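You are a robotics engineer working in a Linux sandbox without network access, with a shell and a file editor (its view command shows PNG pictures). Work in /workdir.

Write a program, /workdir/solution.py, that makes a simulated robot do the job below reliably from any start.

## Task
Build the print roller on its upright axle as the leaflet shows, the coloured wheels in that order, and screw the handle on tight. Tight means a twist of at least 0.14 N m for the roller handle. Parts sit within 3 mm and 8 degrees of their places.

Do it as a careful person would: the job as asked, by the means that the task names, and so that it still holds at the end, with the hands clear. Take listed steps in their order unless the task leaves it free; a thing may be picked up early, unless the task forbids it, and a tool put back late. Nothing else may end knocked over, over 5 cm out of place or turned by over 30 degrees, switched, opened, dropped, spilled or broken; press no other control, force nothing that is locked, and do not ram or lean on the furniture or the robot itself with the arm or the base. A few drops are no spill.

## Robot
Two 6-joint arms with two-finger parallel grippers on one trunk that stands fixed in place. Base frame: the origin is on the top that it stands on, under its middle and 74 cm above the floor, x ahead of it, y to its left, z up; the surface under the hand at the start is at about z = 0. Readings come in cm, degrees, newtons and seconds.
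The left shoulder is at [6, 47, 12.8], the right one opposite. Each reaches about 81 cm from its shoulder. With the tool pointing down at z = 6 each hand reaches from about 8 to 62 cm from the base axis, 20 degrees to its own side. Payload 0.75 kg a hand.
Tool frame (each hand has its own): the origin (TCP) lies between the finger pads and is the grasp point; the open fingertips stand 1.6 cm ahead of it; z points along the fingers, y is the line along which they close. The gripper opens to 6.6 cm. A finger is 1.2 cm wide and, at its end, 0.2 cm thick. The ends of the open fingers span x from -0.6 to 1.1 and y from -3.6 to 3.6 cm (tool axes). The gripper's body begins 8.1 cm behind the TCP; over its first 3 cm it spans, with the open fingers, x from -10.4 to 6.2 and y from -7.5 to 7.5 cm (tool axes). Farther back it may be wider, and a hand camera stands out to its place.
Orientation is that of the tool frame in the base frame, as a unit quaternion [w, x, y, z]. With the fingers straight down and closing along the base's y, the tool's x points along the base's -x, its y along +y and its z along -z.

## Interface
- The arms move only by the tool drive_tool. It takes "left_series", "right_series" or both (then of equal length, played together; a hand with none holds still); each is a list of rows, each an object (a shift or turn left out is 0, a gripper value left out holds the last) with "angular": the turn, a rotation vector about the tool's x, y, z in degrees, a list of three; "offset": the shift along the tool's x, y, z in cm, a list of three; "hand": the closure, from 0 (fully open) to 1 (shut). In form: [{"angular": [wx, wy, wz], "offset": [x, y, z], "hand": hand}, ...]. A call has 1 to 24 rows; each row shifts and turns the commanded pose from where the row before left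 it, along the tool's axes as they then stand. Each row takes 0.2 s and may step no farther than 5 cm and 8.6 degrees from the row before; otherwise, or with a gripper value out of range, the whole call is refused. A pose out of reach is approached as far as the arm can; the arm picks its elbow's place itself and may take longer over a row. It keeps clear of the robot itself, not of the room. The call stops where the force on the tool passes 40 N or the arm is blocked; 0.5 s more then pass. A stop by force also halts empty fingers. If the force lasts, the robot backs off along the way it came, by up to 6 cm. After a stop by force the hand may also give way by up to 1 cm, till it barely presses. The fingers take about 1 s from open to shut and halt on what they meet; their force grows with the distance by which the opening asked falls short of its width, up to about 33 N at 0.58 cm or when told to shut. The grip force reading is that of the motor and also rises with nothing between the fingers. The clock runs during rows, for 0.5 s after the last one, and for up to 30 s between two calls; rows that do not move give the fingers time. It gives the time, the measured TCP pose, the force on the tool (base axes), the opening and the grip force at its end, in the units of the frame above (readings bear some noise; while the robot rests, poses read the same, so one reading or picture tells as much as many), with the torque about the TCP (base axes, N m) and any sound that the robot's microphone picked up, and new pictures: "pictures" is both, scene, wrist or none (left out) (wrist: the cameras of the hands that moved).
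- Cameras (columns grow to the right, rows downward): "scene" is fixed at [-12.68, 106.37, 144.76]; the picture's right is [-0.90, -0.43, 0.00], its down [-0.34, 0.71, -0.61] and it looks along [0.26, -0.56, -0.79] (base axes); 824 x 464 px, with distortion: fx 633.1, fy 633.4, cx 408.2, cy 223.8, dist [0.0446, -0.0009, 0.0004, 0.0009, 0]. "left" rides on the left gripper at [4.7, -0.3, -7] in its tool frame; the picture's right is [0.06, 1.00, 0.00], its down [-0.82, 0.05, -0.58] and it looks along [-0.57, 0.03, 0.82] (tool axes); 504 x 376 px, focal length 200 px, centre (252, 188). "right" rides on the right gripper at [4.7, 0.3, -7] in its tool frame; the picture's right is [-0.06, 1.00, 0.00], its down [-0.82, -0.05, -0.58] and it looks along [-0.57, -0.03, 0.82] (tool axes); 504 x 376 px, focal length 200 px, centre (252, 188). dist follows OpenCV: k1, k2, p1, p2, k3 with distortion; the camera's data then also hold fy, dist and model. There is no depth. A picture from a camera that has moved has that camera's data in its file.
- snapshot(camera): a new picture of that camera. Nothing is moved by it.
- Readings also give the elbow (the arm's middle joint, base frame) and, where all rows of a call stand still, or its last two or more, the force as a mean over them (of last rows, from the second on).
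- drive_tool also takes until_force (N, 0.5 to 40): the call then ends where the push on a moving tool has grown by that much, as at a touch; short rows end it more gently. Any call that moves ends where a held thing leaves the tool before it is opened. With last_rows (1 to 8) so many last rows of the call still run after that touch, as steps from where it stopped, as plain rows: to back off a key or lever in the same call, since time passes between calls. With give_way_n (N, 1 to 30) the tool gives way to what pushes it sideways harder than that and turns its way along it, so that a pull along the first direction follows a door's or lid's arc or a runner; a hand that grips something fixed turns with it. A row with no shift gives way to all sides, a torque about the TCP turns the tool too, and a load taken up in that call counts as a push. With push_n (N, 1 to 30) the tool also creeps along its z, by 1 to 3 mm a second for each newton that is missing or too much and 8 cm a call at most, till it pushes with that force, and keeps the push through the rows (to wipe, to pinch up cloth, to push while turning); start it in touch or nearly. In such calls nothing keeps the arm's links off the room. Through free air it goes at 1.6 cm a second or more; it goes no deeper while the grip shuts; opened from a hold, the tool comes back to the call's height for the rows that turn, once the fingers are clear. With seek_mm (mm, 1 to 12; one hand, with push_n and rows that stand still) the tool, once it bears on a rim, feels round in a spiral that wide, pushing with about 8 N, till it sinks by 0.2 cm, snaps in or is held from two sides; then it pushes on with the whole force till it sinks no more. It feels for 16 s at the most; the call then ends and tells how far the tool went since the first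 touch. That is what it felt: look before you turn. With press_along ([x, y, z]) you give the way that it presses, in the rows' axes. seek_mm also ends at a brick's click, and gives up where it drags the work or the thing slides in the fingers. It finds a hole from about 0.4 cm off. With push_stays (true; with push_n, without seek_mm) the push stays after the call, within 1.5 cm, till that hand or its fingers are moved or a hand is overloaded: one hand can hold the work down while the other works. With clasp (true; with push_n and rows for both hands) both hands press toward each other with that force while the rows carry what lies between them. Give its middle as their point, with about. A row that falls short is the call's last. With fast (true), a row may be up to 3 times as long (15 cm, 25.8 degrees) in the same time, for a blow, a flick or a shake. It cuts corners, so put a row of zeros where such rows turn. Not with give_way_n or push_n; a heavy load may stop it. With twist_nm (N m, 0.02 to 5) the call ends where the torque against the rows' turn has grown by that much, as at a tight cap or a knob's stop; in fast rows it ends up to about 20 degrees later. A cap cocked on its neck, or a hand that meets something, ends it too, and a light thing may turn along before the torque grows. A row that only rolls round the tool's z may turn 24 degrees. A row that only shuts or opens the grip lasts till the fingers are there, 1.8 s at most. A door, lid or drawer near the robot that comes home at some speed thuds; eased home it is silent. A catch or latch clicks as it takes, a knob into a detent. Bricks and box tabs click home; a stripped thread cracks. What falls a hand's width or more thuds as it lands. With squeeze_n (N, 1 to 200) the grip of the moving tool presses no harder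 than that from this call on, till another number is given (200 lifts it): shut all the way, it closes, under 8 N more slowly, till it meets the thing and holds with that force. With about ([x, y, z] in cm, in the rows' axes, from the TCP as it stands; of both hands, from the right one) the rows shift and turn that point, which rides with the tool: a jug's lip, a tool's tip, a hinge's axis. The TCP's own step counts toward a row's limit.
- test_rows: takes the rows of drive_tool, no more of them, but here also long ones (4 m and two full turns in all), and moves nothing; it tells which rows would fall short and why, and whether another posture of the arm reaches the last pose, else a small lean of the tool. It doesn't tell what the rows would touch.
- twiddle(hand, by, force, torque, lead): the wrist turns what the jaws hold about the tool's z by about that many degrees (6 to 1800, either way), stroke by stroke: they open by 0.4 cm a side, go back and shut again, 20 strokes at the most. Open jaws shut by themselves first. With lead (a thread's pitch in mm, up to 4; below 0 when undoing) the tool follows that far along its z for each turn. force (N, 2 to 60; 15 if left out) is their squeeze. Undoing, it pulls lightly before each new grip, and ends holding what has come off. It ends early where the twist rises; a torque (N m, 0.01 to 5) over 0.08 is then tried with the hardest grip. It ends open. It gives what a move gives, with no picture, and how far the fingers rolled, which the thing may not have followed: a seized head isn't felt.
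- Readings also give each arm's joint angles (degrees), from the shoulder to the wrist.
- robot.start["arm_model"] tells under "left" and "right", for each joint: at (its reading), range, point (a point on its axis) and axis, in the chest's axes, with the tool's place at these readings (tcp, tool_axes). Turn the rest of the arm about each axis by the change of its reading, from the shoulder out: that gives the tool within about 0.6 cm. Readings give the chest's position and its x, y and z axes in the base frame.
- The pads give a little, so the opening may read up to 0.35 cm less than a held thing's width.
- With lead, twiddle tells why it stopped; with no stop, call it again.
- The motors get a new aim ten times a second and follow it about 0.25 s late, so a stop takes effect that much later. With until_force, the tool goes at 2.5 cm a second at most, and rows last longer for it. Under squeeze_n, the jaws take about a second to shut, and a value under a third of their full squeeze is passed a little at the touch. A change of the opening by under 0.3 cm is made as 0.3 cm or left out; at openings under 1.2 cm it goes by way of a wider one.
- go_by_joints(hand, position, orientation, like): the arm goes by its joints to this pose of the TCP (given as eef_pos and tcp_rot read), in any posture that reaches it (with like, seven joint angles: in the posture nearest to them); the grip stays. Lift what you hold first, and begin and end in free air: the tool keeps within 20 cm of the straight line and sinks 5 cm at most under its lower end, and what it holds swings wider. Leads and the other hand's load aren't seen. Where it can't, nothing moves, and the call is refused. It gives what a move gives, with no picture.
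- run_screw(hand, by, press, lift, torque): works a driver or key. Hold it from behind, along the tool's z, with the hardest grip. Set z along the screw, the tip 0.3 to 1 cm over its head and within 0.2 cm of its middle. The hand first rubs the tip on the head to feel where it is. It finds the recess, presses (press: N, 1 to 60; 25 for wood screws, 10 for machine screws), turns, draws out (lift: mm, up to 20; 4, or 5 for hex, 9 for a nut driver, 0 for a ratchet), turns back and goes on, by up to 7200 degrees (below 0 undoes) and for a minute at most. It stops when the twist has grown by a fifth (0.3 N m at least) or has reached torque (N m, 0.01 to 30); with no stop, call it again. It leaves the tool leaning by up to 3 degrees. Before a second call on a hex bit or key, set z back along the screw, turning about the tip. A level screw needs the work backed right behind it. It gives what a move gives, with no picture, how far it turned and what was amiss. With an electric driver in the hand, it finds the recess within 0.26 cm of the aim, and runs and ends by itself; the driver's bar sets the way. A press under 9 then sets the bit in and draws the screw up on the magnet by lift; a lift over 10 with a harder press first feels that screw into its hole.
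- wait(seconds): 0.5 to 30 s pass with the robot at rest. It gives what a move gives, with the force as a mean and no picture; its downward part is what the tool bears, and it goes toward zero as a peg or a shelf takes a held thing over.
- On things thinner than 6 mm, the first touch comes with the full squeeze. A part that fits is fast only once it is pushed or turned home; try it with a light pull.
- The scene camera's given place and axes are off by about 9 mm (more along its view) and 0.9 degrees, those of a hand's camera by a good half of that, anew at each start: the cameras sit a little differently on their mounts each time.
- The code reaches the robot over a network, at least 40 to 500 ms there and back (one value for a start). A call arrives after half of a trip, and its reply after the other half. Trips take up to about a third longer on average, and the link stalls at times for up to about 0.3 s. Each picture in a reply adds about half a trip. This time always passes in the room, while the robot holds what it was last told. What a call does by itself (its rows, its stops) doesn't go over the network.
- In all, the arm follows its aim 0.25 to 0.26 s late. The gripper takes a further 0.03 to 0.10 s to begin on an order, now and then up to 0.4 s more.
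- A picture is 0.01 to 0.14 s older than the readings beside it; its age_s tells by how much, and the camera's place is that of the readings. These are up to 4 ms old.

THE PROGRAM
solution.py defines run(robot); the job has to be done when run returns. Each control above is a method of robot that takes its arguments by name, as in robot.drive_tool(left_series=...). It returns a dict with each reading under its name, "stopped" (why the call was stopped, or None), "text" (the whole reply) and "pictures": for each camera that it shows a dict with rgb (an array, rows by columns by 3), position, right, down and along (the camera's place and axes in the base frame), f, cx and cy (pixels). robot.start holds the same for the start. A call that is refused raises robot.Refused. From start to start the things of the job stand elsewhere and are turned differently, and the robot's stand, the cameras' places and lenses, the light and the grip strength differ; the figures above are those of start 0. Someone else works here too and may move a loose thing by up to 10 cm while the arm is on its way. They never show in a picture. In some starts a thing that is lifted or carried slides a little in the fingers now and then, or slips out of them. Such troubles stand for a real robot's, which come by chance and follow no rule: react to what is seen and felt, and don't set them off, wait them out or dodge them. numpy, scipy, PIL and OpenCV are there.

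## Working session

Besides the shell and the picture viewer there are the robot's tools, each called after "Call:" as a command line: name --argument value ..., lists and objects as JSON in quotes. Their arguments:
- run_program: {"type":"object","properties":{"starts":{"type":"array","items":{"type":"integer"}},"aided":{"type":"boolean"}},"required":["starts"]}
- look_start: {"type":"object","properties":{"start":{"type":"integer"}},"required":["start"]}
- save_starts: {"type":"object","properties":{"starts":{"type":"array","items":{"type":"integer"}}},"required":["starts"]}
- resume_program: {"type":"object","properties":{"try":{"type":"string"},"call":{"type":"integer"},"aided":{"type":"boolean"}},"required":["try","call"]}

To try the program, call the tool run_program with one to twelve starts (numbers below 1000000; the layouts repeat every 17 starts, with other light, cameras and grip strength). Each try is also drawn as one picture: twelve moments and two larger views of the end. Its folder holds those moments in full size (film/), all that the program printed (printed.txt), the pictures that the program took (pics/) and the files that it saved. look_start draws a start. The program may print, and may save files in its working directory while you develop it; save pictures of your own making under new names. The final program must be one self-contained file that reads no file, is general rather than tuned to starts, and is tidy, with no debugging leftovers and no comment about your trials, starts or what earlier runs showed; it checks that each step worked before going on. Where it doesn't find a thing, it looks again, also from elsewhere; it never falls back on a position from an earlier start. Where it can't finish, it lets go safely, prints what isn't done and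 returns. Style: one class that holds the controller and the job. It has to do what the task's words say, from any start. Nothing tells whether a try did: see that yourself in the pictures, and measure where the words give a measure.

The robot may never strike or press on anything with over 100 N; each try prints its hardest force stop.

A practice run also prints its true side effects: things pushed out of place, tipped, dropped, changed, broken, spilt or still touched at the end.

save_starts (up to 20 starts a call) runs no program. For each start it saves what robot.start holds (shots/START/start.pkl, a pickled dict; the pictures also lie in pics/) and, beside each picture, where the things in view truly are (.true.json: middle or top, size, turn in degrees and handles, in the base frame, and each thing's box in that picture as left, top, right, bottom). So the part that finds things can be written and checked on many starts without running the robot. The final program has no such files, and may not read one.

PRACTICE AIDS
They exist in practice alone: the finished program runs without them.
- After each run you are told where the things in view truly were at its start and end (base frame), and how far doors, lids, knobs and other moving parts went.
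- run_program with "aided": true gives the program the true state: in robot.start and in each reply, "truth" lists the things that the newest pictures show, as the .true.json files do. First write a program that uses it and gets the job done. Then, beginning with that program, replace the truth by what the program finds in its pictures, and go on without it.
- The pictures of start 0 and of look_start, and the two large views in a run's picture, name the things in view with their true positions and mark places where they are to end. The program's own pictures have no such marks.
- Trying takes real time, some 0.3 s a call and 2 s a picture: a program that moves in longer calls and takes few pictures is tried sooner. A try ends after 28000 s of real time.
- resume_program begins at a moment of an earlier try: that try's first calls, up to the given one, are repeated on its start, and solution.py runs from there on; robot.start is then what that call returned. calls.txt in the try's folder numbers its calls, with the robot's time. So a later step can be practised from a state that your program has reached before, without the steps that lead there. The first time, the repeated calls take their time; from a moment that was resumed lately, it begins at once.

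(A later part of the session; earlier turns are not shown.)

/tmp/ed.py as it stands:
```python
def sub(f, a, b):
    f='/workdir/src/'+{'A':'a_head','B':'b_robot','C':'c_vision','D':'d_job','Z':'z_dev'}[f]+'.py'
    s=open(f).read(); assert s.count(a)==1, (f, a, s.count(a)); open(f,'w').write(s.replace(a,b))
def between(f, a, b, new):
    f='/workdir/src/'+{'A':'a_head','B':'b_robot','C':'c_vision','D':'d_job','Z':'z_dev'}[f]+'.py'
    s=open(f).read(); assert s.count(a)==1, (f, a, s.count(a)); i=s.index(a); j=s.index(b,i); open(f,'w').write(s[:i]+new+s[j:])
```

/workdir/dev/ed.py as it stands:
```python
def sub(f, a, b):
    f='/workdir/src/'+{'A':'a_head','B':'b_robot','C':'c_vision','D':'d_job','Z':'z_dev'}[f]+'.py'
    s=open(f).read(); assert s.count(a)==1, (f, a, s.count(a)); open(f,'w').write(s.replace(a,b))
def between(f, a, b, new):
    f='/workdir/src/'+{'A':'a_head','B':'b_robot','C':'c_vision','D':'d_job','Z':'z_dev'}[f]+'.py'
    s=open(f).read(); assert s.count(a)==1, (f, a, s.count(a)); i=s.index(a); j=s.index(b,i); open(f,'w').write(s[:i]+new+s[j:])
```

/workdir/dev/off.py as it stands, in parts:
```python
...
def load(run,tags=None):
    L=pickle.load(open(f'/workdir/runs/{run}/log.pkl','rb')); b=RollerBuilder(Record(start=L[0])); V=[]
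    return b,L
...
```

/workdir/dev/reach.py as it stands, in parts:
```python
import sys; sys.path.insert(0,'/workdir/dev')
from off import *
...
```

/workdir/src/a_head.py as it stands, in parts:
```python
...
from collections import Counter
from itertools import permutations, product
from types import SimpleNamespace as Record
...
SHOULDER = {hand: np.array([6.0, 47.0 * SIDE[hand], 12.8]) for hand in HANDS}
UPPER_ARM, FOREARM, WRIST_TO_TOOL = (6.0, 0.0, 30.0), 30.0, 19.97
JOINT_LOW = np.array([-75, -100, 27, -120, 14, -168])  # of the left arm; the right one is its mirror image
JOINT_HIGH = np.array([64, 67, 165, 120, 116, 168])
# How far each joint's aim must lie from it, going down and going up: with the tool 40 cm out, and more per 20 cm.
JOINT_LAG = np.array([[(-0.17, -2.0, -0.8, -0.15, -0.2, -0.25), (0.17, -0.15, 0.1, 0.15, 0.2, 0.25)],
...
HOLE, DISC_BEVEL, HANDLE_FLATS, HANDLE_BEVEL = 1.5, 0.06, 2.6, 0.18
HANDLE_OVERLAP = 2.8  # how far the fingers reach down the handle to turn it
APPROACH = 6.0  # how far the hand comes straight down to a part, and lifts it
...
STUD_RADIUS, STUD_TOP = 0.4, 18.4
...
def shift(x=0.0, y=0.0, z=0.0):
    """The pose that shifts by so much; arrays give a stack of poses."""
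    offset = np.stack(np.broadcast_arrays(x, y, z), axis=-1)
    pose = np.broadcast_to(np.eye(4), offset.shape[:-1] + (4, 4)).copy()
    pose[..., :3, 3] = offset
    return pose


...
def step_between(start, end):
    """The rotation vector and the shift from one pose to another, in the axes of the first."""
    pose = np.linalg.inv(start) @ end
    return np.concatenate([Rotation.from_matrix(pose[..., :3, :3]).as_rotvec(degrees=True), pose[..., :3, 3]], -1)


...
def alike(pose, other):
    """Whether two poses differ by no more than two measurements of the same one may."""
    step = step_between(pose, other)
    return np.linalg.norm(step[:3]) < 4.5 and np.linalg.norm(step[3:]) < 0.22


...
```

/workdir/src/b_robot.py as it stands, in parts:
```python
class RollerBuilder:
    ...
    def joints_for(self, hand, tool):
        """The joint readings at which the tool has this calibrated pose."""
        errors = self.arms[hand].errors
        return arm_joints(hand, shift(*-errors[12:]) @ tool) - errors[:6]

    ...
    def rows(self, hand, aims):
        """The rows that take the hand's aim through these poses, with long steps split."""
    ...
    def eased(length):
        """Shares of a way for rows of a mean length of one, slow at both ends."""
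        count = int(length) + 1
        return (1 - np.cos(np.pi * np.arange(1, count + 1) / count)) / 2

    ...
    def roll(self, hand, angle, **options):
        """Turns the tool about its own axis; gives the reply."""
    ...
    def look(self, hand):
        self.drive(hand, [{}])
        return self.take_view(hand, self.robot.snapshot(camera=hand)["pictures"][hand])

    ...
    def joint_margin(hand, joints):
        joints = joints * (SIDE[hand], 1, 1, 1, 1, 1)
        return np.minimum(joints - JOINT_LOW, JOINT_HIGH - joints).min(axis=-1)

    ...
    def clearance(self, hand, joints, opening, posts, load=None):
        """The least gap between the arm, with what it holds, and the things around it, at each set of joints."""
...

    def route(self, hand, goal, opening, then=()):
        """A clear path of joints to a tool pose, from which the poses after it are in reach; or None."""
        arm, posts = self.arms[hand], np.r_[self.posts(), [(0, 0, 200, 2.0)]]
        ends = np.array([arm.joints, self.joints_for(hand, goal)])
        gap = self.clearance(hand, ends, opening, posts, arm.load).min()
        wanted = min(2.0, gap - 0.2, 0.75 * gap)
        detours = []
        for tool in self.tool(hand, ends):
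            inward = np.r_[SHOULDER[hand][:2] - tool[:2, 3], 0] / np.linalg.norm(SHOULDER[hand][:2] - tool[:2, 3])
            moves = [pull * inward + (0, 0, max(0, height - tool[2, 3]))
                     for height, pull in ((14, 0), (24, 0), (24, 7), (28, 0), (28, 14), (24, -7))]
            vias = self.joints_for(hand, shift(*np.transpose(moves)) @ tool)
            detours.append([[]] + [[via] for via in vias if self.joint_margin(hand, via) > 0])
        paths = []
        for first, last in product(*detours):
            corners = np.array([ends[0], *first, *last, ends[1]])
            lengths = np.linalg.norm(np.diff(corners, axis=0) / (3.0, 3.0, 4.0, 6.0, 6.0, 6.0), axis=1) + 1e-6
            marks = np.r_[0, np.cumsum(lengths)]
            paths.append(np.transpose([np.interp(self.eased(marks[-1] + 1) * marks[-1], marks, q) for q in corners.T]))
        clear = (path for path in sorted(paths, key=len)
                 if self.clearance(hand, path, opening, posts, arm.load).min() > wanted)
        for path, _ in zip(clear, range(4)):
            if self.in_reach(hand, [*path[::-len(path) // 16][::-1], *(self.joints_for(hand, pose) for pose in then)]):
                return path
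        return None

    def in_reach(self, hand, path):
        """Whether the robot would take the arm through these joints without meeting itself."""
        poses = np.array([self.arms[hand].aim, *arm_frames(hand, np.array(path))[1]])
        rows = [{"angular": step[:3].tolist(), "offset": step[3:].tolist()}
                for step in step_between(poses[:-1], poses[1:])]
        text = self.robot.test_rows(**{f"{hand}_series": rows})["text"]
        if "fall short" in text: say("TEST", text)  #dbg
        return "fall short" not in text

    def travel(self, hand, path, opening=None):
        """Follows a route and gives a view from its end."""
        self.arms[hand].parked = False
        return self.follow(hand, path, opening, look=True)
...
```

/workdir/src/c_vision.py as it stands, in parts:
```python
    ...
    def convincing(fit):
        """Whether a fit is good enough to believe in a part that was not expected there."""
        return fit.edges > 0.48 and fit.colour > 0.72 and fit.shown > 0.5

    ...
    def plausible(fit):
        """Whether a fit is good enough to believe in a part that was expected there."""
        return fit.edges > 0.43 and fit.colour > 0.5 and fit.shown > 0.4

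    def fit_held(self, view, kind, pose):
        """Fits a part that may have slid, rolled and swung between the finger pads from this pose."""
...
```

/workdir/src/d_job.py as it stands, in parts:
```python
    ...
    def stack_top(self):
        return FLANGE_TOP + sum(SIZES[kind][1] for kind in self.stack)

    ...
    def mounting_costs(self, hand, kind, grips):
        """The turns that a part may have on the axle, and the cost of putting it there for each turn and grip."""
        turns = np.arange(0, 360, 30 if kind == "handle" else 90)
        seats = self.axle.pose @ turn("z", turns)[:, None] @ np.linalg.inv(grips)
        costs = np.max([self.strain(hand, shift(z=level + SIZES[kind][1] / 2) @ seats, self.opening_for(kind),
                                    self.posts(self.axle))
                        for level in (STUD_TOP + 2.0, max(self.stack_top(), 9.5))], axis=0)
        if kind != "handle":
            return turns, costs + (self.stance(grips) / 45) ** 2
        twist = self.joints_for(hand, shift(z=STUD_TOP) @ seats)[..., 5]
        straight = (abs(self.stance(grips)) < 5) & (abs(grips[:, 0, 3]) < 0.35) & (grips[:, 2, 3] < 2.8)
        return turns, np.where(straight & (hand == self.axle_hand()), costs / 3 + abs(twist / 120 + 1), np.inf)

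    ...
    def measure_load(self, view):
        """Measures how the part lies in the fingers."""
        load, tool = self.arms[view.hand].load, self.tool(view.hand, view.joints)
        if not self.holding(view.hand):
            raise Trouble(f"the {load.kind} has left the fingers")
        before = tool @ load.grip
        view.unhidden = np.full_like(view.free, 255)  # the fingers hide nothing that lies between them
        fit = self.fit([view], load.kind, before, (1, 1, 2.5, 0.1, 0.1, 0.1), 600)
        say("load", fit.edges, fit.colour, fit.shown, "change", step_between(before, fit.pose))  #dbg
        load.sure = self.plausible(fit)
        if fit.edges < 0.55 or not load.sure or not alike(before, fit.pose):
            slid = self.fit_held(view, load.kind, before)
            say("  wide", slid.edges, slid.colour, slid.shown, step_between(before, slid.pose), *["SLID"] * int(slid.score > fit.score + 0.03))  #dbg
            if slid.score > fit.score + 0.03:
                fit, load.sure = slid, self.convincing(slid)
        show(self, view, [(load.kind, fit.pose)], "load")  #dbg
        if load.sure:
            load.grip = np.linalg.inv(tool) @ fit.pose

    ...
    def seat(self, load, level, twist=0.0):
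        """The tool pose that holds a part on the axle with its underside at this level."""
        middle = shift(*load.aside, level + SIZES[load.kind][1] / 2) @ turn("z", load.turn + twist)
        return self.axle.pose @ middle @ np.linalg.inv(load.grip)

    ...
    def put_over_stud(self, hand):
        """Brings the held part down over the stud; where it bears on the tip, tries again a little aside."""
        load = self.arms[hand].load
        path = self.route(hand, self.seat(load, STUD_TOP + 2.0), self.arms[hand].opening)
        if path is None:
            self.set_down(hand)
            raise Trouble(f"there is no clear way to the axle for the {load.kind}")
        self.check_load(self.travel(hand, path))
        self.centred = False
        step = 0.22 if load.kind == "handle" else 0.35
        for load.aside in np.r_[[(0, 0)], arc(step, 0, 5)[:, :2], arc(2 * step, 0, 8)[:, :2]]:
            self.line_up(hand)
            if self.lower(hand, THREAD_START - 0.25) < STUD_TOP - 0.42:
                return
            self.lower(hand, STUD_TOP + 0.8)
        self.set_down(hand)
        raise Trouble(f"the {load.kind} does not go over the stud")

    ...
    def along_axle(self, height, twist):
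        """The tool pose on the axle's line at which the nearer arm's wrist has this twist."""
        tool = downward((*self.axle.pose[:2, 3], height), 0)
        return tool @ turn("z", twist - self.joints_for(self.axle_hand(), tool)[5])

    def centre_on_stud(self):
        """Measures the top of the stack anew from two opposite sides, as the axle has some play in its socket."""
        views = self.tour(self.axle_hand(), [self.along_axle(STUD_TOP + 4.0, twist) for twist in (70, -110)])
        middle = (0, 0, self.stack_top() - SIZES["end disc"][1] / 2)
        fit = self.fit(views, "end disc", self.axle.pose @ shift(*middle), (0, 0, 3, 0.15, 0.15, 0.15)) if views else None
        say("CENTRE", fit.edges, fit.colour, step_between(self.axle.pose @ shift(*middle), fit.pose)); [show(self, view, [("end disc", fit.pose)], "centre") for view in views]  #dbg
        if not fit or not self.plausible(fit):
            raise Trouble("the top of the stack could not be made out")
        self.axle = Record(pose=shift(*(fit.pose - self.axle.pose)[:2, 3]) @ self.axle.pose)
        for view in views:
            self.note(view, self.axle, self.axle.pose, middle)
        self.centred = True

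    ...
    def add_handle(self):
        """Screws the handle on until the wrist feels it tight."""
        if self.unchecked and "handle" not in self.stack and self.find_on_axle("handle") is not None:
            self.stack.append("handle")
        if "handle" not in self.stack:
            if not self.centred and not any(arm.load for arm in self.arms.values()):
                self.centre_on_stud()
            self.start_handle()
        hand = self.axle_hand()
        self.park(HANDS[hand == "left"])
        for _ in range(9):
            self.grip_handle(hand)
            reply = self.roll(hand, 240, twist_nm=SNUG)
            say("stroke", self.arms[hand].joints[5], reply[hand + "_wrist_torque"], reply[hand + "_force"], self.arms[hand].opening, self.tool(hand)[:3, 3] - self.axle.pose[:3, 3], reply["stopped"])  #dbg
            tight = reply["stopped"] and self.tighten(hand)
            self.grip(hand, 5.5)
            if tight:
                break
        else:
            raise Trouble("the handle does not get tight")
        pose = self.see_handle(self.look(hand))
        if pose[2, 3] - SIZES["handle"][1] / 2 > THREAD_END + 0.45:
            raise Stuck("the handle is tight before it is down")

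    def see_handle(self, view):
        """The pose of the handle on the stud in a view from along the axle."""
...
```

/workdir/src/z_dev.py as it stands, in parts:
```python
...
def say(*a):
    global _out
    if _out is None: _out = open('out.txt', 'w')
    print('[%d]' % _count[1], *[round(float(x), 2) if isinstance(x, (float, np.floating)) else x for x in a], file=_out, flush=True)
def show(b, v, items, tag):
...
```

```bash
cd /workdir; python3 - <<'EOF'
import sys; sys.path.insert(0,'/workdir/dev')
from ed import *
between('D','''        fit = self.fit([view], load.kind, before, (1, 1, 2.5''','''        show(self, view, [(load.kind, fit.pose)], "load")''','''        play = (1, 1, 2.5, 0.1, 0.1, 0.1)
        fit = self.fit([view], load.kind, before, play, 600)
        say("load", fit.edges, fit.colour, fit.shown, "change", step_between(before, fit.pose))  #dbg
        if not alike(before, fit.pose):
            fit = self.fit([view], load.kind, fit.pose, play, 600)
            say("  again", fit.edges, fit.colour, fit.shown, "change", step_between(before, fit.pose), "SLID")  #dbg
        load.sure = self.plausible(fit)
        if fit.edges < 0.6 or not load.sure:
            swung = self.fit_held(view, load.kind, before)
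            say("  wide", swung.edges, swung.colour, swung.shown, step_between(before, swung.pose), *["SLID"] * int(swung.score > fit.score + 0.07))  #dbg
            if swung.score > fit.score + 0.07:
                fit, load.sure = swung, self.convincing(swung)
''')
sub('A','HANDLE_OVERLAP = 2.8','HANDLE_OVERLAP = 4.5')
sub('A','[-75, -100, 27, -120, 14, -168]','[-75.5, -100, 23, -120, 14, -168]')
sub('A','JOINT_HIGH = np.array([64, 67, 165, 120, 116, 168])\n','JOINT_HIGH = np.array([64.5, 67, 165, 120, 116, 168])\nJOINT_PACE = np.array([3.0, 3.0, 4.0, 6.0, 6.0, 6.0])  # in one row\n')
between('B','    def route(','    def in_reach(','''    def route(self, hand, goal, opening, then=()):
        """A clear path of joints to a tool pose, from which the poses after it are in reach; or None."""
        arm, posts = self.arms[hand], np.r_[self.posts(), [(0, 0, 200, 2.0)]]
        ends = np.array([arm.joints, self.joints_for(hand, goal)])
        gaps, tools = self.clearance(hand, ends, opening, posts, arm.load), self.tool(hand, ends)

        def clear(path):
            """Whether it keeps 2 cm off everything, or less only near an end that is itself closer."""
            away = np.linalg.norm(self.tool(hand, path)[:, None, :3, 3] - tools[:, :3, 3], axis=2)
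            wanted = np.minimum(2.0, (np.minimum(gaps - 0.2, 0.75 * gaps) + 0.1 * away).min(axis=1))
            return (self.clearance(hand, path, opening, posts, arm.load) > wanted).all()

        for scatter in (0, 2, 4):
            firsts, lasts = ([[]] + [[via] for via in self.vias(hand, tool, scatter) if clear(np.linspace(end, via, 9))]
                             for end, tool in zip(ends, tools))
            paths = [self.through([ends[0], *first, *last, ends[1]]) for first, last in product(firsts, lasts)]
            for path in islice(filter(clear, sorted(paths, key=len)), 2):
                if self.in_reach(hand, [*path[::-len(path) // 16][::-1], *(self.joints_for(hand, pose) for pose in then)]):
                    say("scatter", scatter) if scatter else 0  #dbg
                    return path
        return None

    def vias(self, hand, tool, scatter):
        """Joints that a path may pass on its way to or from a tool pose: above it, and scattered by so many rows."""
        inward = np.r_[SHOULDER[hand][:2] - tool[:2, 3], 0] / np.linalg.norm(SHOULDER[hand][:2] - tool[:2, 3])
        moves = [pull * inward + (0, 0, max(0, height - tool[2, 3]))
                 for height, pull in ((14, 0), (24, 0), (24, 7), (28, 0), (28, 14), (24, -7))]
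        vias = self.joints_for(hand, shift(*np.transpose(moves)) @ tool).repeat(7 if scatter else 1, axis=0)
        vias += scatter * JOINT_PACE * self.random.normal(size=vias.shape)
        return vias[self.joint_margin(hand, vias) > 0]

    def through(self, corners):
        """A path of joints through these, with one set for each row."""
        marks = np.r_[0, np.cumsum(np.linalg.norm(np.diff(corners, axis=0) / JOINT_PACE, axis=1) + 1e-6)]
        along = self.eased(marks[-1] + 1) * marks[-1]
        return np.transpose([np.interp(along, marks, joint) for joint in np.transpose(corners)])

''')
sub('A','from itertools import permutations, product','from itertools import islice, permutations, product')
sub('D','''                        for level in (STUD_TOP + 2.0, max(self.stack_top(), 9.5))], axis=0)''',
'''                        for level in (STUD_TOP + (0.9 if kind == "handle" else 2.0), max(self.stack_top(), 9.5))], axis=0)''')
sub('D','''        path = self.route(hand, self.seat(load, STUD_TOP + 2.0), self.arms[hand].opening)
''','''        *goals, lowest = (self.seat(load, STUD_TOP + height) for height in (2.0, 1.4, 0.9))
        goal = next((goal for goal in goals if self.joint_margin(hand, self.joints_for(hand, goal)) > 0), lowest)
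        path = self.route(hand, goal, self.arms[hand].opening)
''')
sub('D','self.along_axle(STUD_TOP + 4.0, twist)','self.along_axle(STUD_TOP + 3.5, twist)')
sub('D','''        pose = self.see_handle(self.look(hand))
''','''        self.roll(hand, -self.arms[hand].joints[5])
        pose = self.see_handle(self.look(hand))
''')
EOF
ls shots | head -30 | tr '\n' ' '; python3 - <<'EOF'
import json,glob
f=sorted(glob.glob('/workdir/shots/3/**/*.true.json',recursive=True)); print(f); print(json.dumps(json.load(open(f[0])))[:700])
EOF
ls dev
```

```text
0 1 10 11 12 13 14 15 16 2 3 4 5 6 7 8 9 ['/workdir/shots/3/pics/000_left.true.json', '/workdir/shots/3/pics/000_right.true.json', '/workdir/shots/3/pics/000_scene.true.json']
{"time_s": 0.0, "things": [{"name": "dot print wheel", "centre": [11.1, 11.4, 0.8], "size": [5.2, 5.2, 1.6], "yaw": 85.0, "tilt": 0, "foot_top_z": [0.0, 1.6]}, {"name": "spacer", "centre": [36.6, 27.4, 0.5], "size": [3.8, 3.8, 0.9], "yaw": -165.0, "tilt": 0, "foot_top_z": [0.0, 0.9], "box": [257, 106, 280, 130]}, {"name": "leaf print wheel", "centre": [4.8, 31.2, 0.8], "size": [5.2, 5.2, 1.6], "yaw": -138.0, "tilt": 0, "foot_top_z": [0.0, 1.6]}, {"name": "spacer", "centre": [26.4, 28.6, 0.5], "size": [3.8, 3.8, 0.9], "yaw": 43.0, "tilt": 0, "foot_top_z": [0.0, 0.9], "box": [271, 26, 299, 60]}, {"name": "bar print wheel", "centre": [22.8, -4.6, 0.8], "size": [5.2, 5.2, 1.6], "yaw": -6.0, "til
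build.sh
cal.py
cal2.py
cal_003_start0.pkl
cal_003_start8.pkl
col.py
dims.py
dims2.py
e1.py
e2.py
e3.py
ed.py
err_003_start0.pkl
err_003_start8.pkl
fdir.py
fing.py
fr.py
kin.py
lib0.py
mk.sh
mont.py
off.py
out.sh
probe.py
reach.py
rep.sh
resume.py
tc_002_start0.pkl
tc_003_start0.pkl
tc_003_start8.pkl
tc_004_start0.pkl
v1.py
```

```bash
cd /workdir; ls; wc -l src/*; cat src/a_head.py
```

```text
__pycache__
dev
pics
runs
shots
solution.py
src
start0
  214 src/a_head.py
  294 src/b_robot.py
  346 src/c_vision.py
  610 src/d_job.py
   43 src/z_dev.py
 1507 total
"""Builds the print roller on its upright axle and screws the handle on.

Lengths are in cm and angles in degrees; a pose is a 4 x 4 matrix. The arms and the hand cameras are not quite
where they read, so the program calibrates them on what it sees and works in that calibrated frame.
"""
from collections import Counter
from itertools import islice, permutations, product
from types import SimpleNamespace as Record

import cv2
import numpy as np
from scipy.optimize import least_squares
from scipy.spatial.transform import Rotation

# The robot.
HANDS = ("left", "right")
SIDE = {"left": 1, "right": -1}
SHOULDER = {hand: np.array([6.0, 47.0 * SIDE[hand], 12.8]) for hand in HANDS}
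UPPER_ARM, FOREARM, WRIST_TO_TOOL = (6.0, 0.0, 30.0), 30.0, 19.97
JOINT_LOW = np.array([-75.5, -100, 23, -120, 14, -168])  # of the left arm; the right one is its mirror image
JOINT_HIGH = np.array([64.5, 67, 165, 120, 116, 168])
JOINT_PACE = np.array([3.0, 3.0, 4.0, 6.0, 6.0, 6.0])  # in one row
# How far each joint's aim must lie from it, going down and going up: with the tool 40 cm out, and more per 20 cm.
JOINT_LAG = np.array([[(-0.17, -2.0, -0.8, -0.15, -0.2, -0.25), (0.17, -0.15, 0.1, 0.15, 0.2, 0.25)],
                      [(0, -0.9, -0.1, 0, 0, 0), (0, -0.3, -0.1, 0, 0, 0)]])
LAG_DOUBT = np.array([[(0.15, 0.5, 0.3, 0.15, 0.15, 0.15)] * 2, [(0, 0.25, 0.15, 0, 0, 0)] * 2])
ERROR_SIZES = np.array([0.4, 0.4, 0.4, 1.5, 2.5, 2.5,  # joint offsets
                        0.5, 0.5, 0.5, 0.7, 0.7, 0.7,  # turn and shift of the camera on its mount
                        0.8, 0.8, 0.4])  # shift of the shoulder
OPENING = 6.6
TIP_Z, TIP_FAR, TIP_NEAR = 1.6, -0.25, 0.78  # a fingertip's edge in the tool frame, seen from the camera
FAR_EDGE, NEAR_EDGE = (-0.32, 0.08, -1.0), (0.17, 0.54, -1.0)  # the edges that run back from its corners
FINGER_X = (TIP_FAR + TIP_NEAR) / 2
BODY_Z = -8.1
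CAMERA_AXIS = np.array([-0.57, 0.0, 0.82])
FINGER_BALLS = np.array([(0.25, 0.2, 1.2, 0.55), (0.25, 0.6, 0.0, 0.9), (0.25, 1.2, -1.8, 1.4), (0.2, 2.0, -4.8, 2.1)])
BODY_BALLS = np.array([(0, y, -10, 2.0) for y in (-6, -3, 3, 6)]  # centre and radius, in the tool frame
                      + [(x, y, -10, 2.0) for x in (-8.6, -5.5, -2.5) for y in (-1.2, 1.2)]
                      + [(4.6, y, -8.2, 2.0) for y in (-1, 1)] + [(2, 0, -12, 4), (0, 0, -16, 4), (0, 0, -20, 4.5)])
ROBOT_POSTS = [(0, 0, 5.8, 5.5), (0, 0, 4.6, 11), (0, 0, 3.2, 150),  # x, y, radius and top
               (6, 47, 11, 8), (6, -47, 11, 8)]
PARKED = (26, 44, 26, 0, -10)  # x, y, z, yaw and pitch of the left hand; the right one is its mirror image
LOOKOUTS = ((24, 40, 26, 10, -5), (38, 28, 26, 100, -8), (30, 20, 26, 0, -24), (24, 27, 26, -45, -25),
            (37, 31, 25, -90, -12), (35, 15, 26, -140, -5), (31, 36, 27, -178, -3))
LOOKOUT_OFFSETS = ((0, 0, 0, 0, 0), (-1, -4, 0, 22, 0), (3, 4, 0, -22, 0))

# The kit. A part's frame lies at its centre, with z along its axis; the handle's bore opens toward -z.
WHEELS = ("yellow wheel", "green wheel", "red wheel", "purple wheel")
SIZES = {**{wheel: (2.54, 1.6) for wheel in WHEELS},  # radius and height
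         "spacer": (1.9, 0.9), "end disc": (2.2, 0.9), "handle": (1.5, 5.5)}
STOCK = {**{kind: 1 for kind in SIZES}, "spacer": 3}
HOLE, DISC_BEVEL, HANDLE_FLATS, HANDLE_BEVEL = 1.5, 0.06, 2.6, 0.18
HANDLE_OVERLAP = 4.5  # how far the fingers reach down the handle to turn it
APPROACH = 6.0  # how far the hand comes straight down to a part, and lifts it
RELAY_COST = 1.6  # of setting a part down and taking it anew, against the strain of a pose
SHAFT, SHAFT_TOP, CHAMFER_TOP, CHAMFER_WIDTH = 1.4, 16.7, 17.1, 0.84
STUD_RADIUS, STUD_TOP = 0.4, 18.4
THREAD_START, THREAD_END = 17.7, 17.2  # levels of the handle's underside
SNUG, TIGHT = 0.11, 0.34  # N m as read at the wrist, its friction included
FLANGE_RADIUS, FLANGE_TOP = 2.2, 7.1
SOCKET_RADIUS, SOCKET_TOP = 2.85, 4.1
LEAFLET_WIDTH, LEAFLET_HEIGHT, LEAFLET_LEAN = 42.0, 30.4, 30.0
WHEEL_PANELS = ((-5.1, 23.5), (15.2, 23.5), (-5.1, 14.6), (15.2, 14.6))  # the new part in steps 2, 4, 6 and 8
TOP_VIEW_PANEL = (15.2, 4.8)

# Colours against the wood of the table: ranges of log red/green, log blue/green and log green.
COLOURS = {
    "yellow wheel": ((-0.28, 0.08), (-3.0, -0.18), (-0.3, 3.0)),
    "green wheel": ((-3.0, -0.4), (-0.6, 0.0), (-1.0, 3.0)),
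    "red wheel": ((0.4, 3.0), (-0.05, 0.45), (-1.5, 3.0)),
    "purple wheel": ((0.0, 0.45), (0.55, 3.0), (-1.5, 3.0)),
    "spacer": ((-0.32, -0.09), (0.18, 0.48), (-0.3, 3.0)),
    "end disc": ((-0.05, 0.22), (0.055, 0.36), (-1.4, 0.1)),
    "handle": ((-3.0, -0.14), (0.49, 3.0), (-1.7, 3.0)),
}
PRINTED_COLOURS = ((0.03, -0.35), (-0.47, -0.07), (0.45, 0.28), (0.14, 0.76))  # of the wheels on the leaflet


class Trouble(Exception):
    """A step did not work, and may be tried again."""


class Stuck(Exception):
    """The job cannot go on."""


def shift(x=0.0, y=0.0, z=0.0):
    """The pose that shifts by so much; arrays give a stack of poses."""
    offset = np.stack(np.broadcast_arrays(x, y, z), axis=-1)
    pose = np.broadcast_to(np.eye(4), offset.shape[:-1] + (4, 4)).copy()
    pose[..., :3, 3] = offset
    return pose


def turn(axis, angle):
    """The pose that turns about the axis "x", "y" or "z"; an array gives a stack of poses."""
    angle = np.radians(angle)
    i, j = {"x": (1, 2), "y": (2, 0), "z": (0, 1)}[axis]
    pose = np.broadcast_to(np.eye(4), angle.shape + (4, 4)).copy()
    pose[..., i, i] = pose[..., j, j] = np.cos(angle)
    pose[..., j, i] = np.sin(angle)
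    pose[..., i, j] = -np.sin(angle)
    return pose


def downward(position, yaw, pitch=0.0):
    """A tool pose with the fingers down; a negative pitch swings them away from the camera's side."""
    return shift(*position) @ turn("z", yaw) @ turn("y", 180.0 + pitch)


def step_pose(step):
    """The pose of a rotation vector and a shift, given as six numbers."""
    pose = shift(*step[..., 3:].T)
    pose[..., :3, :3] = Rotation.from_rotvec(step[..., :3], degrees=True).as_matrix()
    return pose


def step_between(start, end):
    """The rotation vector and the shift from one pose to another, in the axes of the first."""
    pose = np.linalg.inv(start) @ end
    return np.concatenate([Rotation.from_matrix(pose[..., :3, :3]).as_rotvec(degrees=True), pose[..., :3, 3]], -1)


def place(pose, points):
    """Points of a pose's frame in the frame around it."""
    origin = pose[..., None, :3, 3] if pose.ndim > 2 else pose[:3, 3]
    return np.asarray(points, float) @ np.swapaxes(pose[..., :3, :3], -1, -2) + origin


def heading(vector):
    return np.degrees(np.arctan2(vector[1], vector[0]))


def apart(pose, other):
    """The distance between two poses along the table."""
    return np.linalg.norm((pose - other)[:2, 3])


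def alike(pose, other):
    """Whether two poses differ by no more than two measurements of the same one may."""
    step = step_between(pose, other)
    return np.linalg.norm(step[:3]) < 4.5 and np.linalg.norm(step[3:]) < 0.22


def upright(pose):
    return abs(pose[2, 2]) > 0.7


def top_of(kind, pose):
    return pose[2, 3] + (SIZES[kind][1] / 2 if upright(pose) else SIZES[kind][0])


def wrap(angle, period=360.0):
    return (angle + period / 2) % period - period / 2


def arm_frames(hand, joints):
    """The poses of the forearm and of the tool at these joint angles."""
    waist, shoulder, elbow, roll, wrist, twist = np.moveaxis(joints, -1, 0)
    forearm = shift(*SHOULDER[hand]) @ turn("z", waist) @ turn("y", shoulder) @ shift(*UPPER_ARM) @ turn("y", elbow)
    tool = forearm @ shift(z=FOREARM) @ turn("z", roll) @ turn("y", wrist) @ turn("z", twist) @ shift(z=WRIST_TO_TOOL)
    return forearm, tool


def arm_joints(hand, tool):
    """The joint angles that give this tool pose; out of reach, the arm comes out stretched."""
    x, y, z = np.moveaxis(tool[..., :3, 3] - WRIST_TO_TOOL * tool[..., :3, 2] - SHOULDER[hand], -1, 0)
    upper, crook = np.linalg.norm(UPPER_ARM), np.arctan2(UPPER_ARM[0], UPPER_ARM[2])
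    bend = np.arccos(np.clip((x * x + y * y + z * z - upper ** 2 - FOREARM ** 2) / (2 * upper * FOREARM), -1, 1))
    lean = np.arctan2(np.hypot(x, y), z) - np.arctan2(FOREARM * np.sin(bend), upper + FOREARM * np.cos(bend))
    waist, shoulder, elbow = np.degrees([np.arctan2(y, x), lean - crook, bend + crook])
    rest = turn("y", -shoulder - elbow) @ turn("z", -waist) @ tool
    wrist = np.degrees([np.arctan2(rest[..., 1, 2], rest[..., 0, 2]), np.arccos(np.clip(rest[..., 2, 2], -1, 1)),
                        np.arctan2(rest[..., 2, 1], -rest[..., 2, 0])])
    return np.stack([waist, shoulder, elbow, *wrist], axis=-1)


def line(start, end, count=6):
    """Samples of a straight edge, as rows of point and tangent."""
    start, end = np.array(start, float), np.array(end, float)
    points = np.linspace(start, end, count + 2)[1:-1]
    return np.c_[points, np.tile((end - start) / np.linalg.norm(end - start), (count, 1))]


def arc(radius, z, count, middle=0.0, span=360.0):
    """Samples of an arc round the z axis, as rows of point and tangent."""
    angle = np.radians(middle + span * (np.arange(count) - (count - 1) / 2) / count)
    cos, sin, zero = np.cos(angle), np.sin(angle), np.zeros(count)
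    return np.c_[radius * cos, radius * sin, zero + z, -sin, cos, zero]


def polygon(flats, z, sides):
    """The corners of a regular polygon that has flats across the y axis."""
    return arc(flats / 2 / np.cos(np.pi / sides), z, sides, middle=90.0)[:, :3]


def solid_edges(rings, eye, count, creases=True):
    """Samples of the edges that an eye sees of the convex solid that these polygons span, the lowest first.

    Without creases, the edges inside its outline are left out unless they run along z.
    """
    rings = np.array(rings)
    levels, sides = rings.shape[:2]
    faces = [[(0, i) for i in reversed(range(sides))], [(levels - 1, i) for i in range(sides)]]
    faces += [[(k, i), (k, (i + 1) % sides), (k + 1, (i + 1) % sides), (k + 1, i)]
              for k in range(levels - 1) for i in range(sides)]
    edges = Counter()
    for face in faces:
        a, b, c = (rings[corner] for corner in face[:3])
        if np.cross(b - a, c - b) @ (eye - a) > 0:
            edges.update(tuple(sorted(edge)) for edge in zip(face, face[1:] + face[:1]))
    return np.vstack([line(rings[a], rings[b], count) for (a, b), shared in sorted(edges.items())
                      if np.linalg.norm(rings[a] - rings[b]) > 0.5
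                      and (creases or shared == 1 or np.allclose(rings[a][:2], rings[b][:2]))])
```

```bash
cd /workdir; cat src/b_robot.py
```

```text
class RollerBuilder:
    """The controller of both arms, and the job."""

    def __init__(self, robot):
        self.robot = robot
        self.random = np.random.default_rng(1)
        self.arms = {hand: Record(errors=np.zeros(15), lag=JOINT_LAG.copy(), course=np.ones(6, int), load=None,
                                  doubt=np.diag(np.r_[np.zeros(6), LAG_DOUBT.ravel() ** 2]), parked=False,
                                  wood=np.array([0.2, -0.33, 4.9], np.float32)) for hand in HANDS}
        self.read(robot.start)
        for hand, arm in self.arms.items():
            picture = robot.start["pictures"][hand]
            camera = np.r_[np.array([picture[key] for key in ("right", "down", "along", "position")]).T, [[0, 0, 0, 1]]]
            arm.mount = step_pose(step_between(arm_frames(hand, arm.joints)[1], camera))
            self.guess_aim(hand)
        self.sightings, self.parts, self.stack, self.last_seen = [], [], [], {}
        self.axle = self.leaflet = None
        self.centred = False  # whether the top of the stack has been measured since it was last touched
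        self.unchecked = False  # whether a part has left the fingers at the axle and has not been looked for there

    # ---- The arms ----

    def read(self, reply):
        for hand, arm in self.arms.items():
            pose = shift(*reply[f"{hand}_eef_pos"])
            pose[:3, :3] = Rotation.from_quat(np.roll(reply[f"{hand}_tcp_rot"], -1)).as_matrix()
            arm.joints = arm_joints(hand, pose)
            arm.opening = reply[f"{hand}_gripper_width"]
        return reply

    def tool(self, hand, joints=None):
        """The calibrated pose of the tool, now or at these joint readings."""
        arm = self.arms[hand]
        return shift(*arm.errors[12:]) @ arm_frames(hand, (arm.joints if joints is None else joints) + arm.errors[:6])[1]

    def joints_for(self, hand, tool):
        """The joint readings at which the tool has this calibrated pose."""
        errors = self.arms[hand].errors
        return arm_joints(hand, shift(*-errors[12:]) @ tool) - errors[:6]

    def mount(self, hand):
        """The calibrated pose of the camera in the tool frame."""
        arm = self.arms[hand]
        return shift(*arm.errors[9:12]) @ arm.mount @ step_pose(np.r_[arm.errors[6:9], 0, 0, 0])

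    def rows(self, hand, aims):
        """The rows that take the hand's aim through these poses, with long steps split."""
        poses = [self.arms[hand].aim]
        for aim in aims:
            step = step_between(poses[-1], aim)
            pieces = int(max(np.linalg.norm(step[:3]) / 8.4, np.linalg.norm(step[3:]) / 4.9)) + 1
            poses += list(poses[-1] @ step_pose(np.linspace(0, 1, pieces + 1)[1:, None] * step))
        steps = step_between(np.array(poses[:-1]), np.array(poses[1:]))
        return [{"angular": step[:3].tolist(), "offset": step[3:].tolist()} for step in steps]

    def drive(self, hand, rows, look=False, **options):
        """Plays rows in as many calls as they need; gives the last reply."""
        for first in range(0, len(rows), 24):
            if look and first + 24 >= len(rows):
                options["pictures"] = "wrist"
            reply = self.read(self.robot.drive_tool(**{f"{hand}_series": rows[first:first + 24]}, **options))
            if reply["stopped"] or "out of reach" in reply["text"]:
                say("STOP", reply["text"])  #dbg
                self.guess_aim(hand)
                raise Trouble(f"the {hand} arm was stopped")
        return reply

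    def lag_terms(self, hand, joints):
        """The matrix that turns the arm's table of lags into the lag of each joint on its present course."""
        reach = np.linalg.norm(arm_frames(hand, joints)[1][:2, 3] - SHOULDER[hand][:2])
        course = self.arms[hand].course
        return np.kron([1, reach / 20 - 2], np.c_[np.diag(1 - course), np.diag(course)])

    def aim_for(self, hand, joints):
        return arm_frames(hand, joints + self.lag_terms(hand, joints) @ self.arms[hand].lag.ravel())[1]

    def guess_aim(self, hand):
        """Guesses the robot's own aim where it is not known: at the start, after a stop and after its own skills."""
        arm = self.arms[hand]
        arm.aim = arm.anchor = self.aim_for(hand, arm.joints)
        arm.doubt[:6] = arm.doubt[:, :6] = 0
        arm.doubt[:6, :6] = np.diag([1.0, 1.0, 1.0, 0.3, 0.3, 0.6])

    def learn_lag(self, hand, wanted):
        """A Kalman step on the lags and on the guessed aim, from how far a free move ended off its goal."""
        arm = self.arms[hand]
        nudged = arm.anchor @ step_pose(0.01 * np.eye(6)) @ np.linalg.inv(arm.anchor) @ arm.aim
        effect = np.c_[100 * (arm_joints(hand, nudged) - arm_joints(hand, arm.aim)).T, -self.lag_terms(hand, wanted)]
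        gain = arm.doubt @ effect.T @ np.linalg.inv(effect @ arm.doubt @ effect.T + 0.05 * np.eye(6))
        change = gain @ (arm.joints - wanted)
        arm.doubt = arm.doubt - gain @ effect @ arm.doubt + np.diag(np.r_[np.zeros(6), LAG_DOUBT.ravel() ** 2 / 200])
        arm.aim = arm.anchor @ step_pose(change[:6]) @ np.linalg.inv(arm.anchor) @ arm.aim
        arm.lag += change[6:].reshape(arm.lag.shape)

    def follow(self, hand, path, opening=None, look=False, free=True):
        """Follows a path of joint readings, aiming ahead of each joint by its lag; may give a view at the end."""
        arm = self.arms[hand]
        aims = []
        for change, joints in zip(np.diff([arm.joints, *path], axis=0), path):
            arm.course = np.where(abs(change) > 0.01, change > 0, arm.course)
            aims.append(self.aim_for(hand, joints))
        rows = self.rows(hand, aims) + [{}]
        if opening is not None:
            rows[0]["hand"] = 1 - opening / OPENING
        arm.aim = aims[-1]
        reply = self.drive(hand, rows, look)
        say("   follow", hand, len(rows), "t", reply["time_s"], "miss", arm.joints - path[-1], "xyz", self.tool(hand)[:3, 3] - self.tool(hand, path[-1])[:3, 3], "F", reply[hand + "_force"], "w", arm.opening, "course", arm.course)  #dbg
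        if free:
            self.learn_lag(hand, path[-1])
        return self.take_view(hand, reply["pictures"][hand]) if look else None

    @staticmethod
    def eased(length):
        """Shares of a way for rows of a mean length of one, slow at both ends."""
        count = int(length) + 1
        return (1 - np.cos(np.pi * np.arange(1, count + 1) / count)) / 2

    def glide(self, hand, goal, pace=1.2, **options):
        """Moves the tool straight to a pose, by about so many cm a row."""
        start = self.tool(hand)
        step = step_between(start, goal)
        shares = self.eased(max(np.linalg.norm(step[:3]) / 4, np.linalg.norm(step[3:])) / pace)
        path = self.joints_for(hand, start @ step_pose(shares[:, None] * step))
        if self.joint_margin(hand, path[-1]) < -5 or np.abs(np.diff([self.arms[hand].joints, *path], axis=0)).max() > 30:
            raise Trouble(f"the {hand} arm cannot go straight there")
        return self.follow(hand, path, **options)

    def miss(self, hand, goal, point=(0, 0, 0)):
        """How far a point of the tool frame is from where it would be with the tool at the goal."""
        return place(self.tool(hand), point) - place(goal, point)

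    def settle(self, hand, goal, tolerance=0.1, point=(0, 0, 1), tries=6):
        """Nudges the tool in free air until friction leaves it close enough to the goal."""
        arm, joints, extra = self.arms[hand], self.joints_for(hand, goal), np.zeros(6)
        for _ in range(tries):
            short = joints - arm.joints
            if np.linalg.norm(self.miss(hand, goal, point) * (1, 1, 0.5)) < tolerance and np.abs(short).max() < 1.0:
                break
            onward = (short > 0) == arm.course
            short = np.where(abs(short) > np.where(onward, 0.06, 0.14), short, 0)
            extra = np.where(onward | (short == 0), np.clip(extra + 0.8 * short, -1.5, 1.5), 0)
            arm.course = np.where(short == 0, arm.course, short > 0)
            aim = self.aim_for(hand, joints + extra)
            rows, arm.aim = self.rows(hand, [aim]), aim
            self.drive(hand, rows + [{}])
            say("      nudge", arm.joints - joints, self.miss(hand, goal, point), arm.course)  #dbg

    def grip(self, hand, opening, **options):
        """Moves the fingers alone."""
        return self.drive(hand, [{"hand": 1 - opening / OPENING}, {}], **options)

    def roll(self, hand, angle, **options):
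        """Turns the tool about its own axis; gives the reply."""
        count = int(abs(angle) / 12) + 1
        rows = [{"angular": [0, 0, angle / count]}] * count + [{}] * 3
        reply = self.read(self.robot.drive_tool(**{f"{hand}_series": rows}, **options))
        self.arms[hand].aim = self.arms[hand].aim @ turn("z", angle)
        if reply["stopped"]:
            self.guess_aim(hand)
            if "torque" not in reply["stopped"]:
                raise Trouble(f"the {hand} arm was stopped")
        return reply

    def look(self, hand):
        self.drive(hand, [{}])
        return self.take_view(hand, self.robot.snapshot(camera=hand)["pictures"][hand])

    # ---- Keeping clear ----

    @staticmethod
    def joint_margin(hand, joints):
        joints = joints * (SIDE[hand], 1, 1, 1, 1, 1)
        return np.minimum(joints - JOINT_LOW, JOINT_HIGH - joints).min(axis=-1)

    def posts(self, *ignored):
        """The things on the table as upright posts; until the axle is found, one low post covers the whole table."""
        if self.axle is None:
            return np.array(ROBOT_POSTS + [(0, 0, 200, STUD_TOP + 1)])
        posts = list(ROBOT_POSTS)
        if not any(thing is self.axle for thing in ignored):
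            tiers = [(5.5, 0.6), (SOCKET_RADIUS, min(self.stack_top(), THREAD_END)), (1.0, STUD_TOP)]
            tiers += [(1.6, THREAD_START + SIZES["handle"][1])] * ("handle" in self.stack)
            posts += [(*self.axle.pose[:2, 3], *tier) for tier in tiers]
        for part in self.parts:
            if not any(thing is part for thing in ignored):
                middles = place(part.pose, [(0, 0, -1.4), (0, 0, 1.4)] if part.kind == "handle" else [(0, 0, 0)])
                posts += [(x, y, SIZES[part.kind][0] + 0.2, top_of(part.kind, part.pose)) for x, y, _ in middles]
        return np.array(posts)

    def room_at(self, points, posts):
        """The distance from points to the nearest post or to the leaflet."""
        aside = np.linalg.norm(points[..., None, :2] - posts[:, :2], axis=-1) - posts[:, 2]
        above = points[..., None, 2] - posts[:, 3]
        room = np.where((aside > 0) & (above > 0), np.hypot(aside, above), np.maximum(aside, above)).min(axis=-1)
        return np.minimum(room, self.off_leaflet(points) - 0.5)

    def off_leaflet(self, points):
        """How far points lie outside the leaflet and the space behind it."""
        if self.leaflet is None:
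            return np.full(points.shape[:-1], np.inf)
        x, y, z = np.moveaxis(place(np.linalg.inv(self.leaflet.pose), points), -1, 0)
        sin, cos = np.sin(np.radians(LEAFLET_LEAN)), np.cos(np.radians(LEAFLET_LEAN))
        return np.max([abs(x) - LEAFLET_WIDTH / 2, z * sin - y * cos, z - LEAFLET_HEIGHT * cos], axis=0)

    def clearance(self, hand, joints, opening, posts, load=None):
        """The least gap between the arm, with what it holds, and the things around it, at each set of joints."""
        fingers = FINGER_BALLS + (0, opening / 2, 0, 0)
        balls = np.r_[BODY_BALLS, fingers, fingers * (1, -1, 1, 1)]
        if load:
            radius, height = SIZES[load.kind]
            if load.kind == "handle":
                middles, size = [(0, 0, z) for z in (-1.5, 0, 1.5)], radius
            else:
                middles, size = arc(radius - height / 2, 0, 10)[:, :3], height / 2
            balls = np.r_[balls, np.c_[place(load.grip, middles), np.full(len(middles), size)]]
        forearm = place(arm_frames(hand, joints)[0], [(0, 0, z) for z in (0, 8, 16, 24)])
        points = np.concatenate([forearm, place(self.tool(hand, joints), balls[:, :3])], axis=-2)
        radii = np.r_[np.full(4, 4.5), balls[:, 3]]
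        over_table = (points[..., 2] - radii)[..., :4 + len(BODY_BALLS)].min(axis=-1)
        return np.minimum((self.room_at(points, posts) - radii).min(axis=-1), over_table)

    def strain(self, hand, tools, opening, posts):
        """A cost for each tool pose that grows near joint limits and obstacles, and is endless at them."""
        joints = self.joints_for(hand, tools)
        margin, gap = self.joint_margin(hand, joints), self.clearance(hand, joints, opening, posts)
        cost = np.maximum(0, 1 - margin / 14) ** 2 + np.maximum(0, 1.2 - gap / 2) ** 2 + (joints[..., 3] / 90) ** 2
        return np.where((margin > 0) & (gap > 0.15), cost, np.inf)

    def route(self, hand, goal, opening, then=()):
        """A clear path of joints to a tool pose, from which the poses after it are in reach; or None."""
        arm, posts = self.arms[hand], np.r_[self.posts(), [(0, 0, 200, 2.0)]]
        ends = np.array([arm.joints, self.joints_for(hand, goal)])
        gaps, tools = self.clearance(hand, ends, opening, posts, arm.load), self.tool(hand, ends)

        def clear(path):
            """Whether it keeps 2 cm off everything, or less only near an end that is itself closer."""
            away = np.linalg.norm(self.tool(hand, path)[:, None, :3, 3] - tools[:, :3, 3], axis=2)
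            wanted = np.minimum(2.0, (np.minimum(gaps - 0.2, 0.75 * gaps) + 0.1 * away).min(axis=1))
            return (self.clearance(hand, path, opening, posts, arm.load) > wanted).all()

        for scatter in (0, 2, 4):
            firsts, lasts = ([[]] + [[via] for via in self.vias(hand, tool, scatter) if clear(np.linspace(end, via, 9))]
                             for end, tool in zip(ends, tools))
            paths = [self.through([ends[0], *first, *last, ends[1]]) for first, last in product(firsts, lasts)]
            for path in islice(filter(clear, sorted(paths, key=len)), 2):
                if self.in_reach(hand, [*path[::-len(path) // 16][::-1], *(self.joints_for(hand, pose) for pose in then)]):
                    say("scatter", scatter) if scatter else 0  #dbg
                    return path
        return None

    def vias(self, hand, tool, scatter):
        """Joints that a path may pass on its way to or from a tool pose: above it, and scattered by so many rows."""
        inward = np.r_[SHOULDER[hand][:2] - tool[:2, 3], 0] / np.linalg.norm(SHOULDER[hand][:2] - tool[:2, 3])
        moves = [pull * inward + (0, 0, max(0, height - tool[2, 3]))
                 for height, pull in ((14, 0), (24, 0), (24, 7), (28, 0), (28, 14), (24, -7))]
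        vias = self.joints_for(hand, shift(*np.transpose(moves)) @ tool).repeat(7 if scatter else 1, axis=0)
        vias += scatter * JOINT_PACE * self.random.normal(size=vias.shape)
        return vias[self.joint_margin(hand, vias) > 0]

    def through(self, corners):
        """A path of joints through these, with one set for each row."""
        marks = np.r_[0, np.cumsum(np.linalg.norm(np.diff(corners, axis=0) / JOINT_PACE, axis=1) + 1e-6)]
        along = self.eased(marks[-1] + 1) * marks[-1]
        return np.transpose([np.interp(along, marks, joint) for joint in np.transpose(corners)])

    def in_reach(self, hand, path):
        """Whether the robot would take the arm through these joints without meeting itself."""
        poses = np.array([self.arms[hand].aim, *arm_frames(hand, np.array(path))[1]])
        rows = [{"angular": step[:3].tolist(), "offset": step[3:].tolist()}
                for step in step_between(poses[:-1], poses[1:])]
        text = self.robot.test_rows(**{f"{hand}_series": rows})["text"]
        if "fall short" in text: say("TEST", text)  #dbg
        return "fall short" not in text

    def travel(self, hand, path, opening=None):
        """Follows a route and gives a view from its end."""
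        self.arms[hand].parked = False
        return self.follow(hand, path, opening, look=True)

    @staticmethod
    def station(hand, x, y, z, yaw, pitch):
        """A pose that is given for the left hand, or its mirror image for the right one."""
        return downward((x, y * SIDE[hand], z), yaw * SIDE[hand], pitch)

    def park(self, hand):
        arm = self.arms[hand]
        if not arm.parked:
            path = self.route(hand, self.station(hand, *PARKED), arm.opening)
            if path is None:
                raise Trouble(f"the {hand} arm finds no way back")
            self.follow(hand, path)
            arm.parked = True
```

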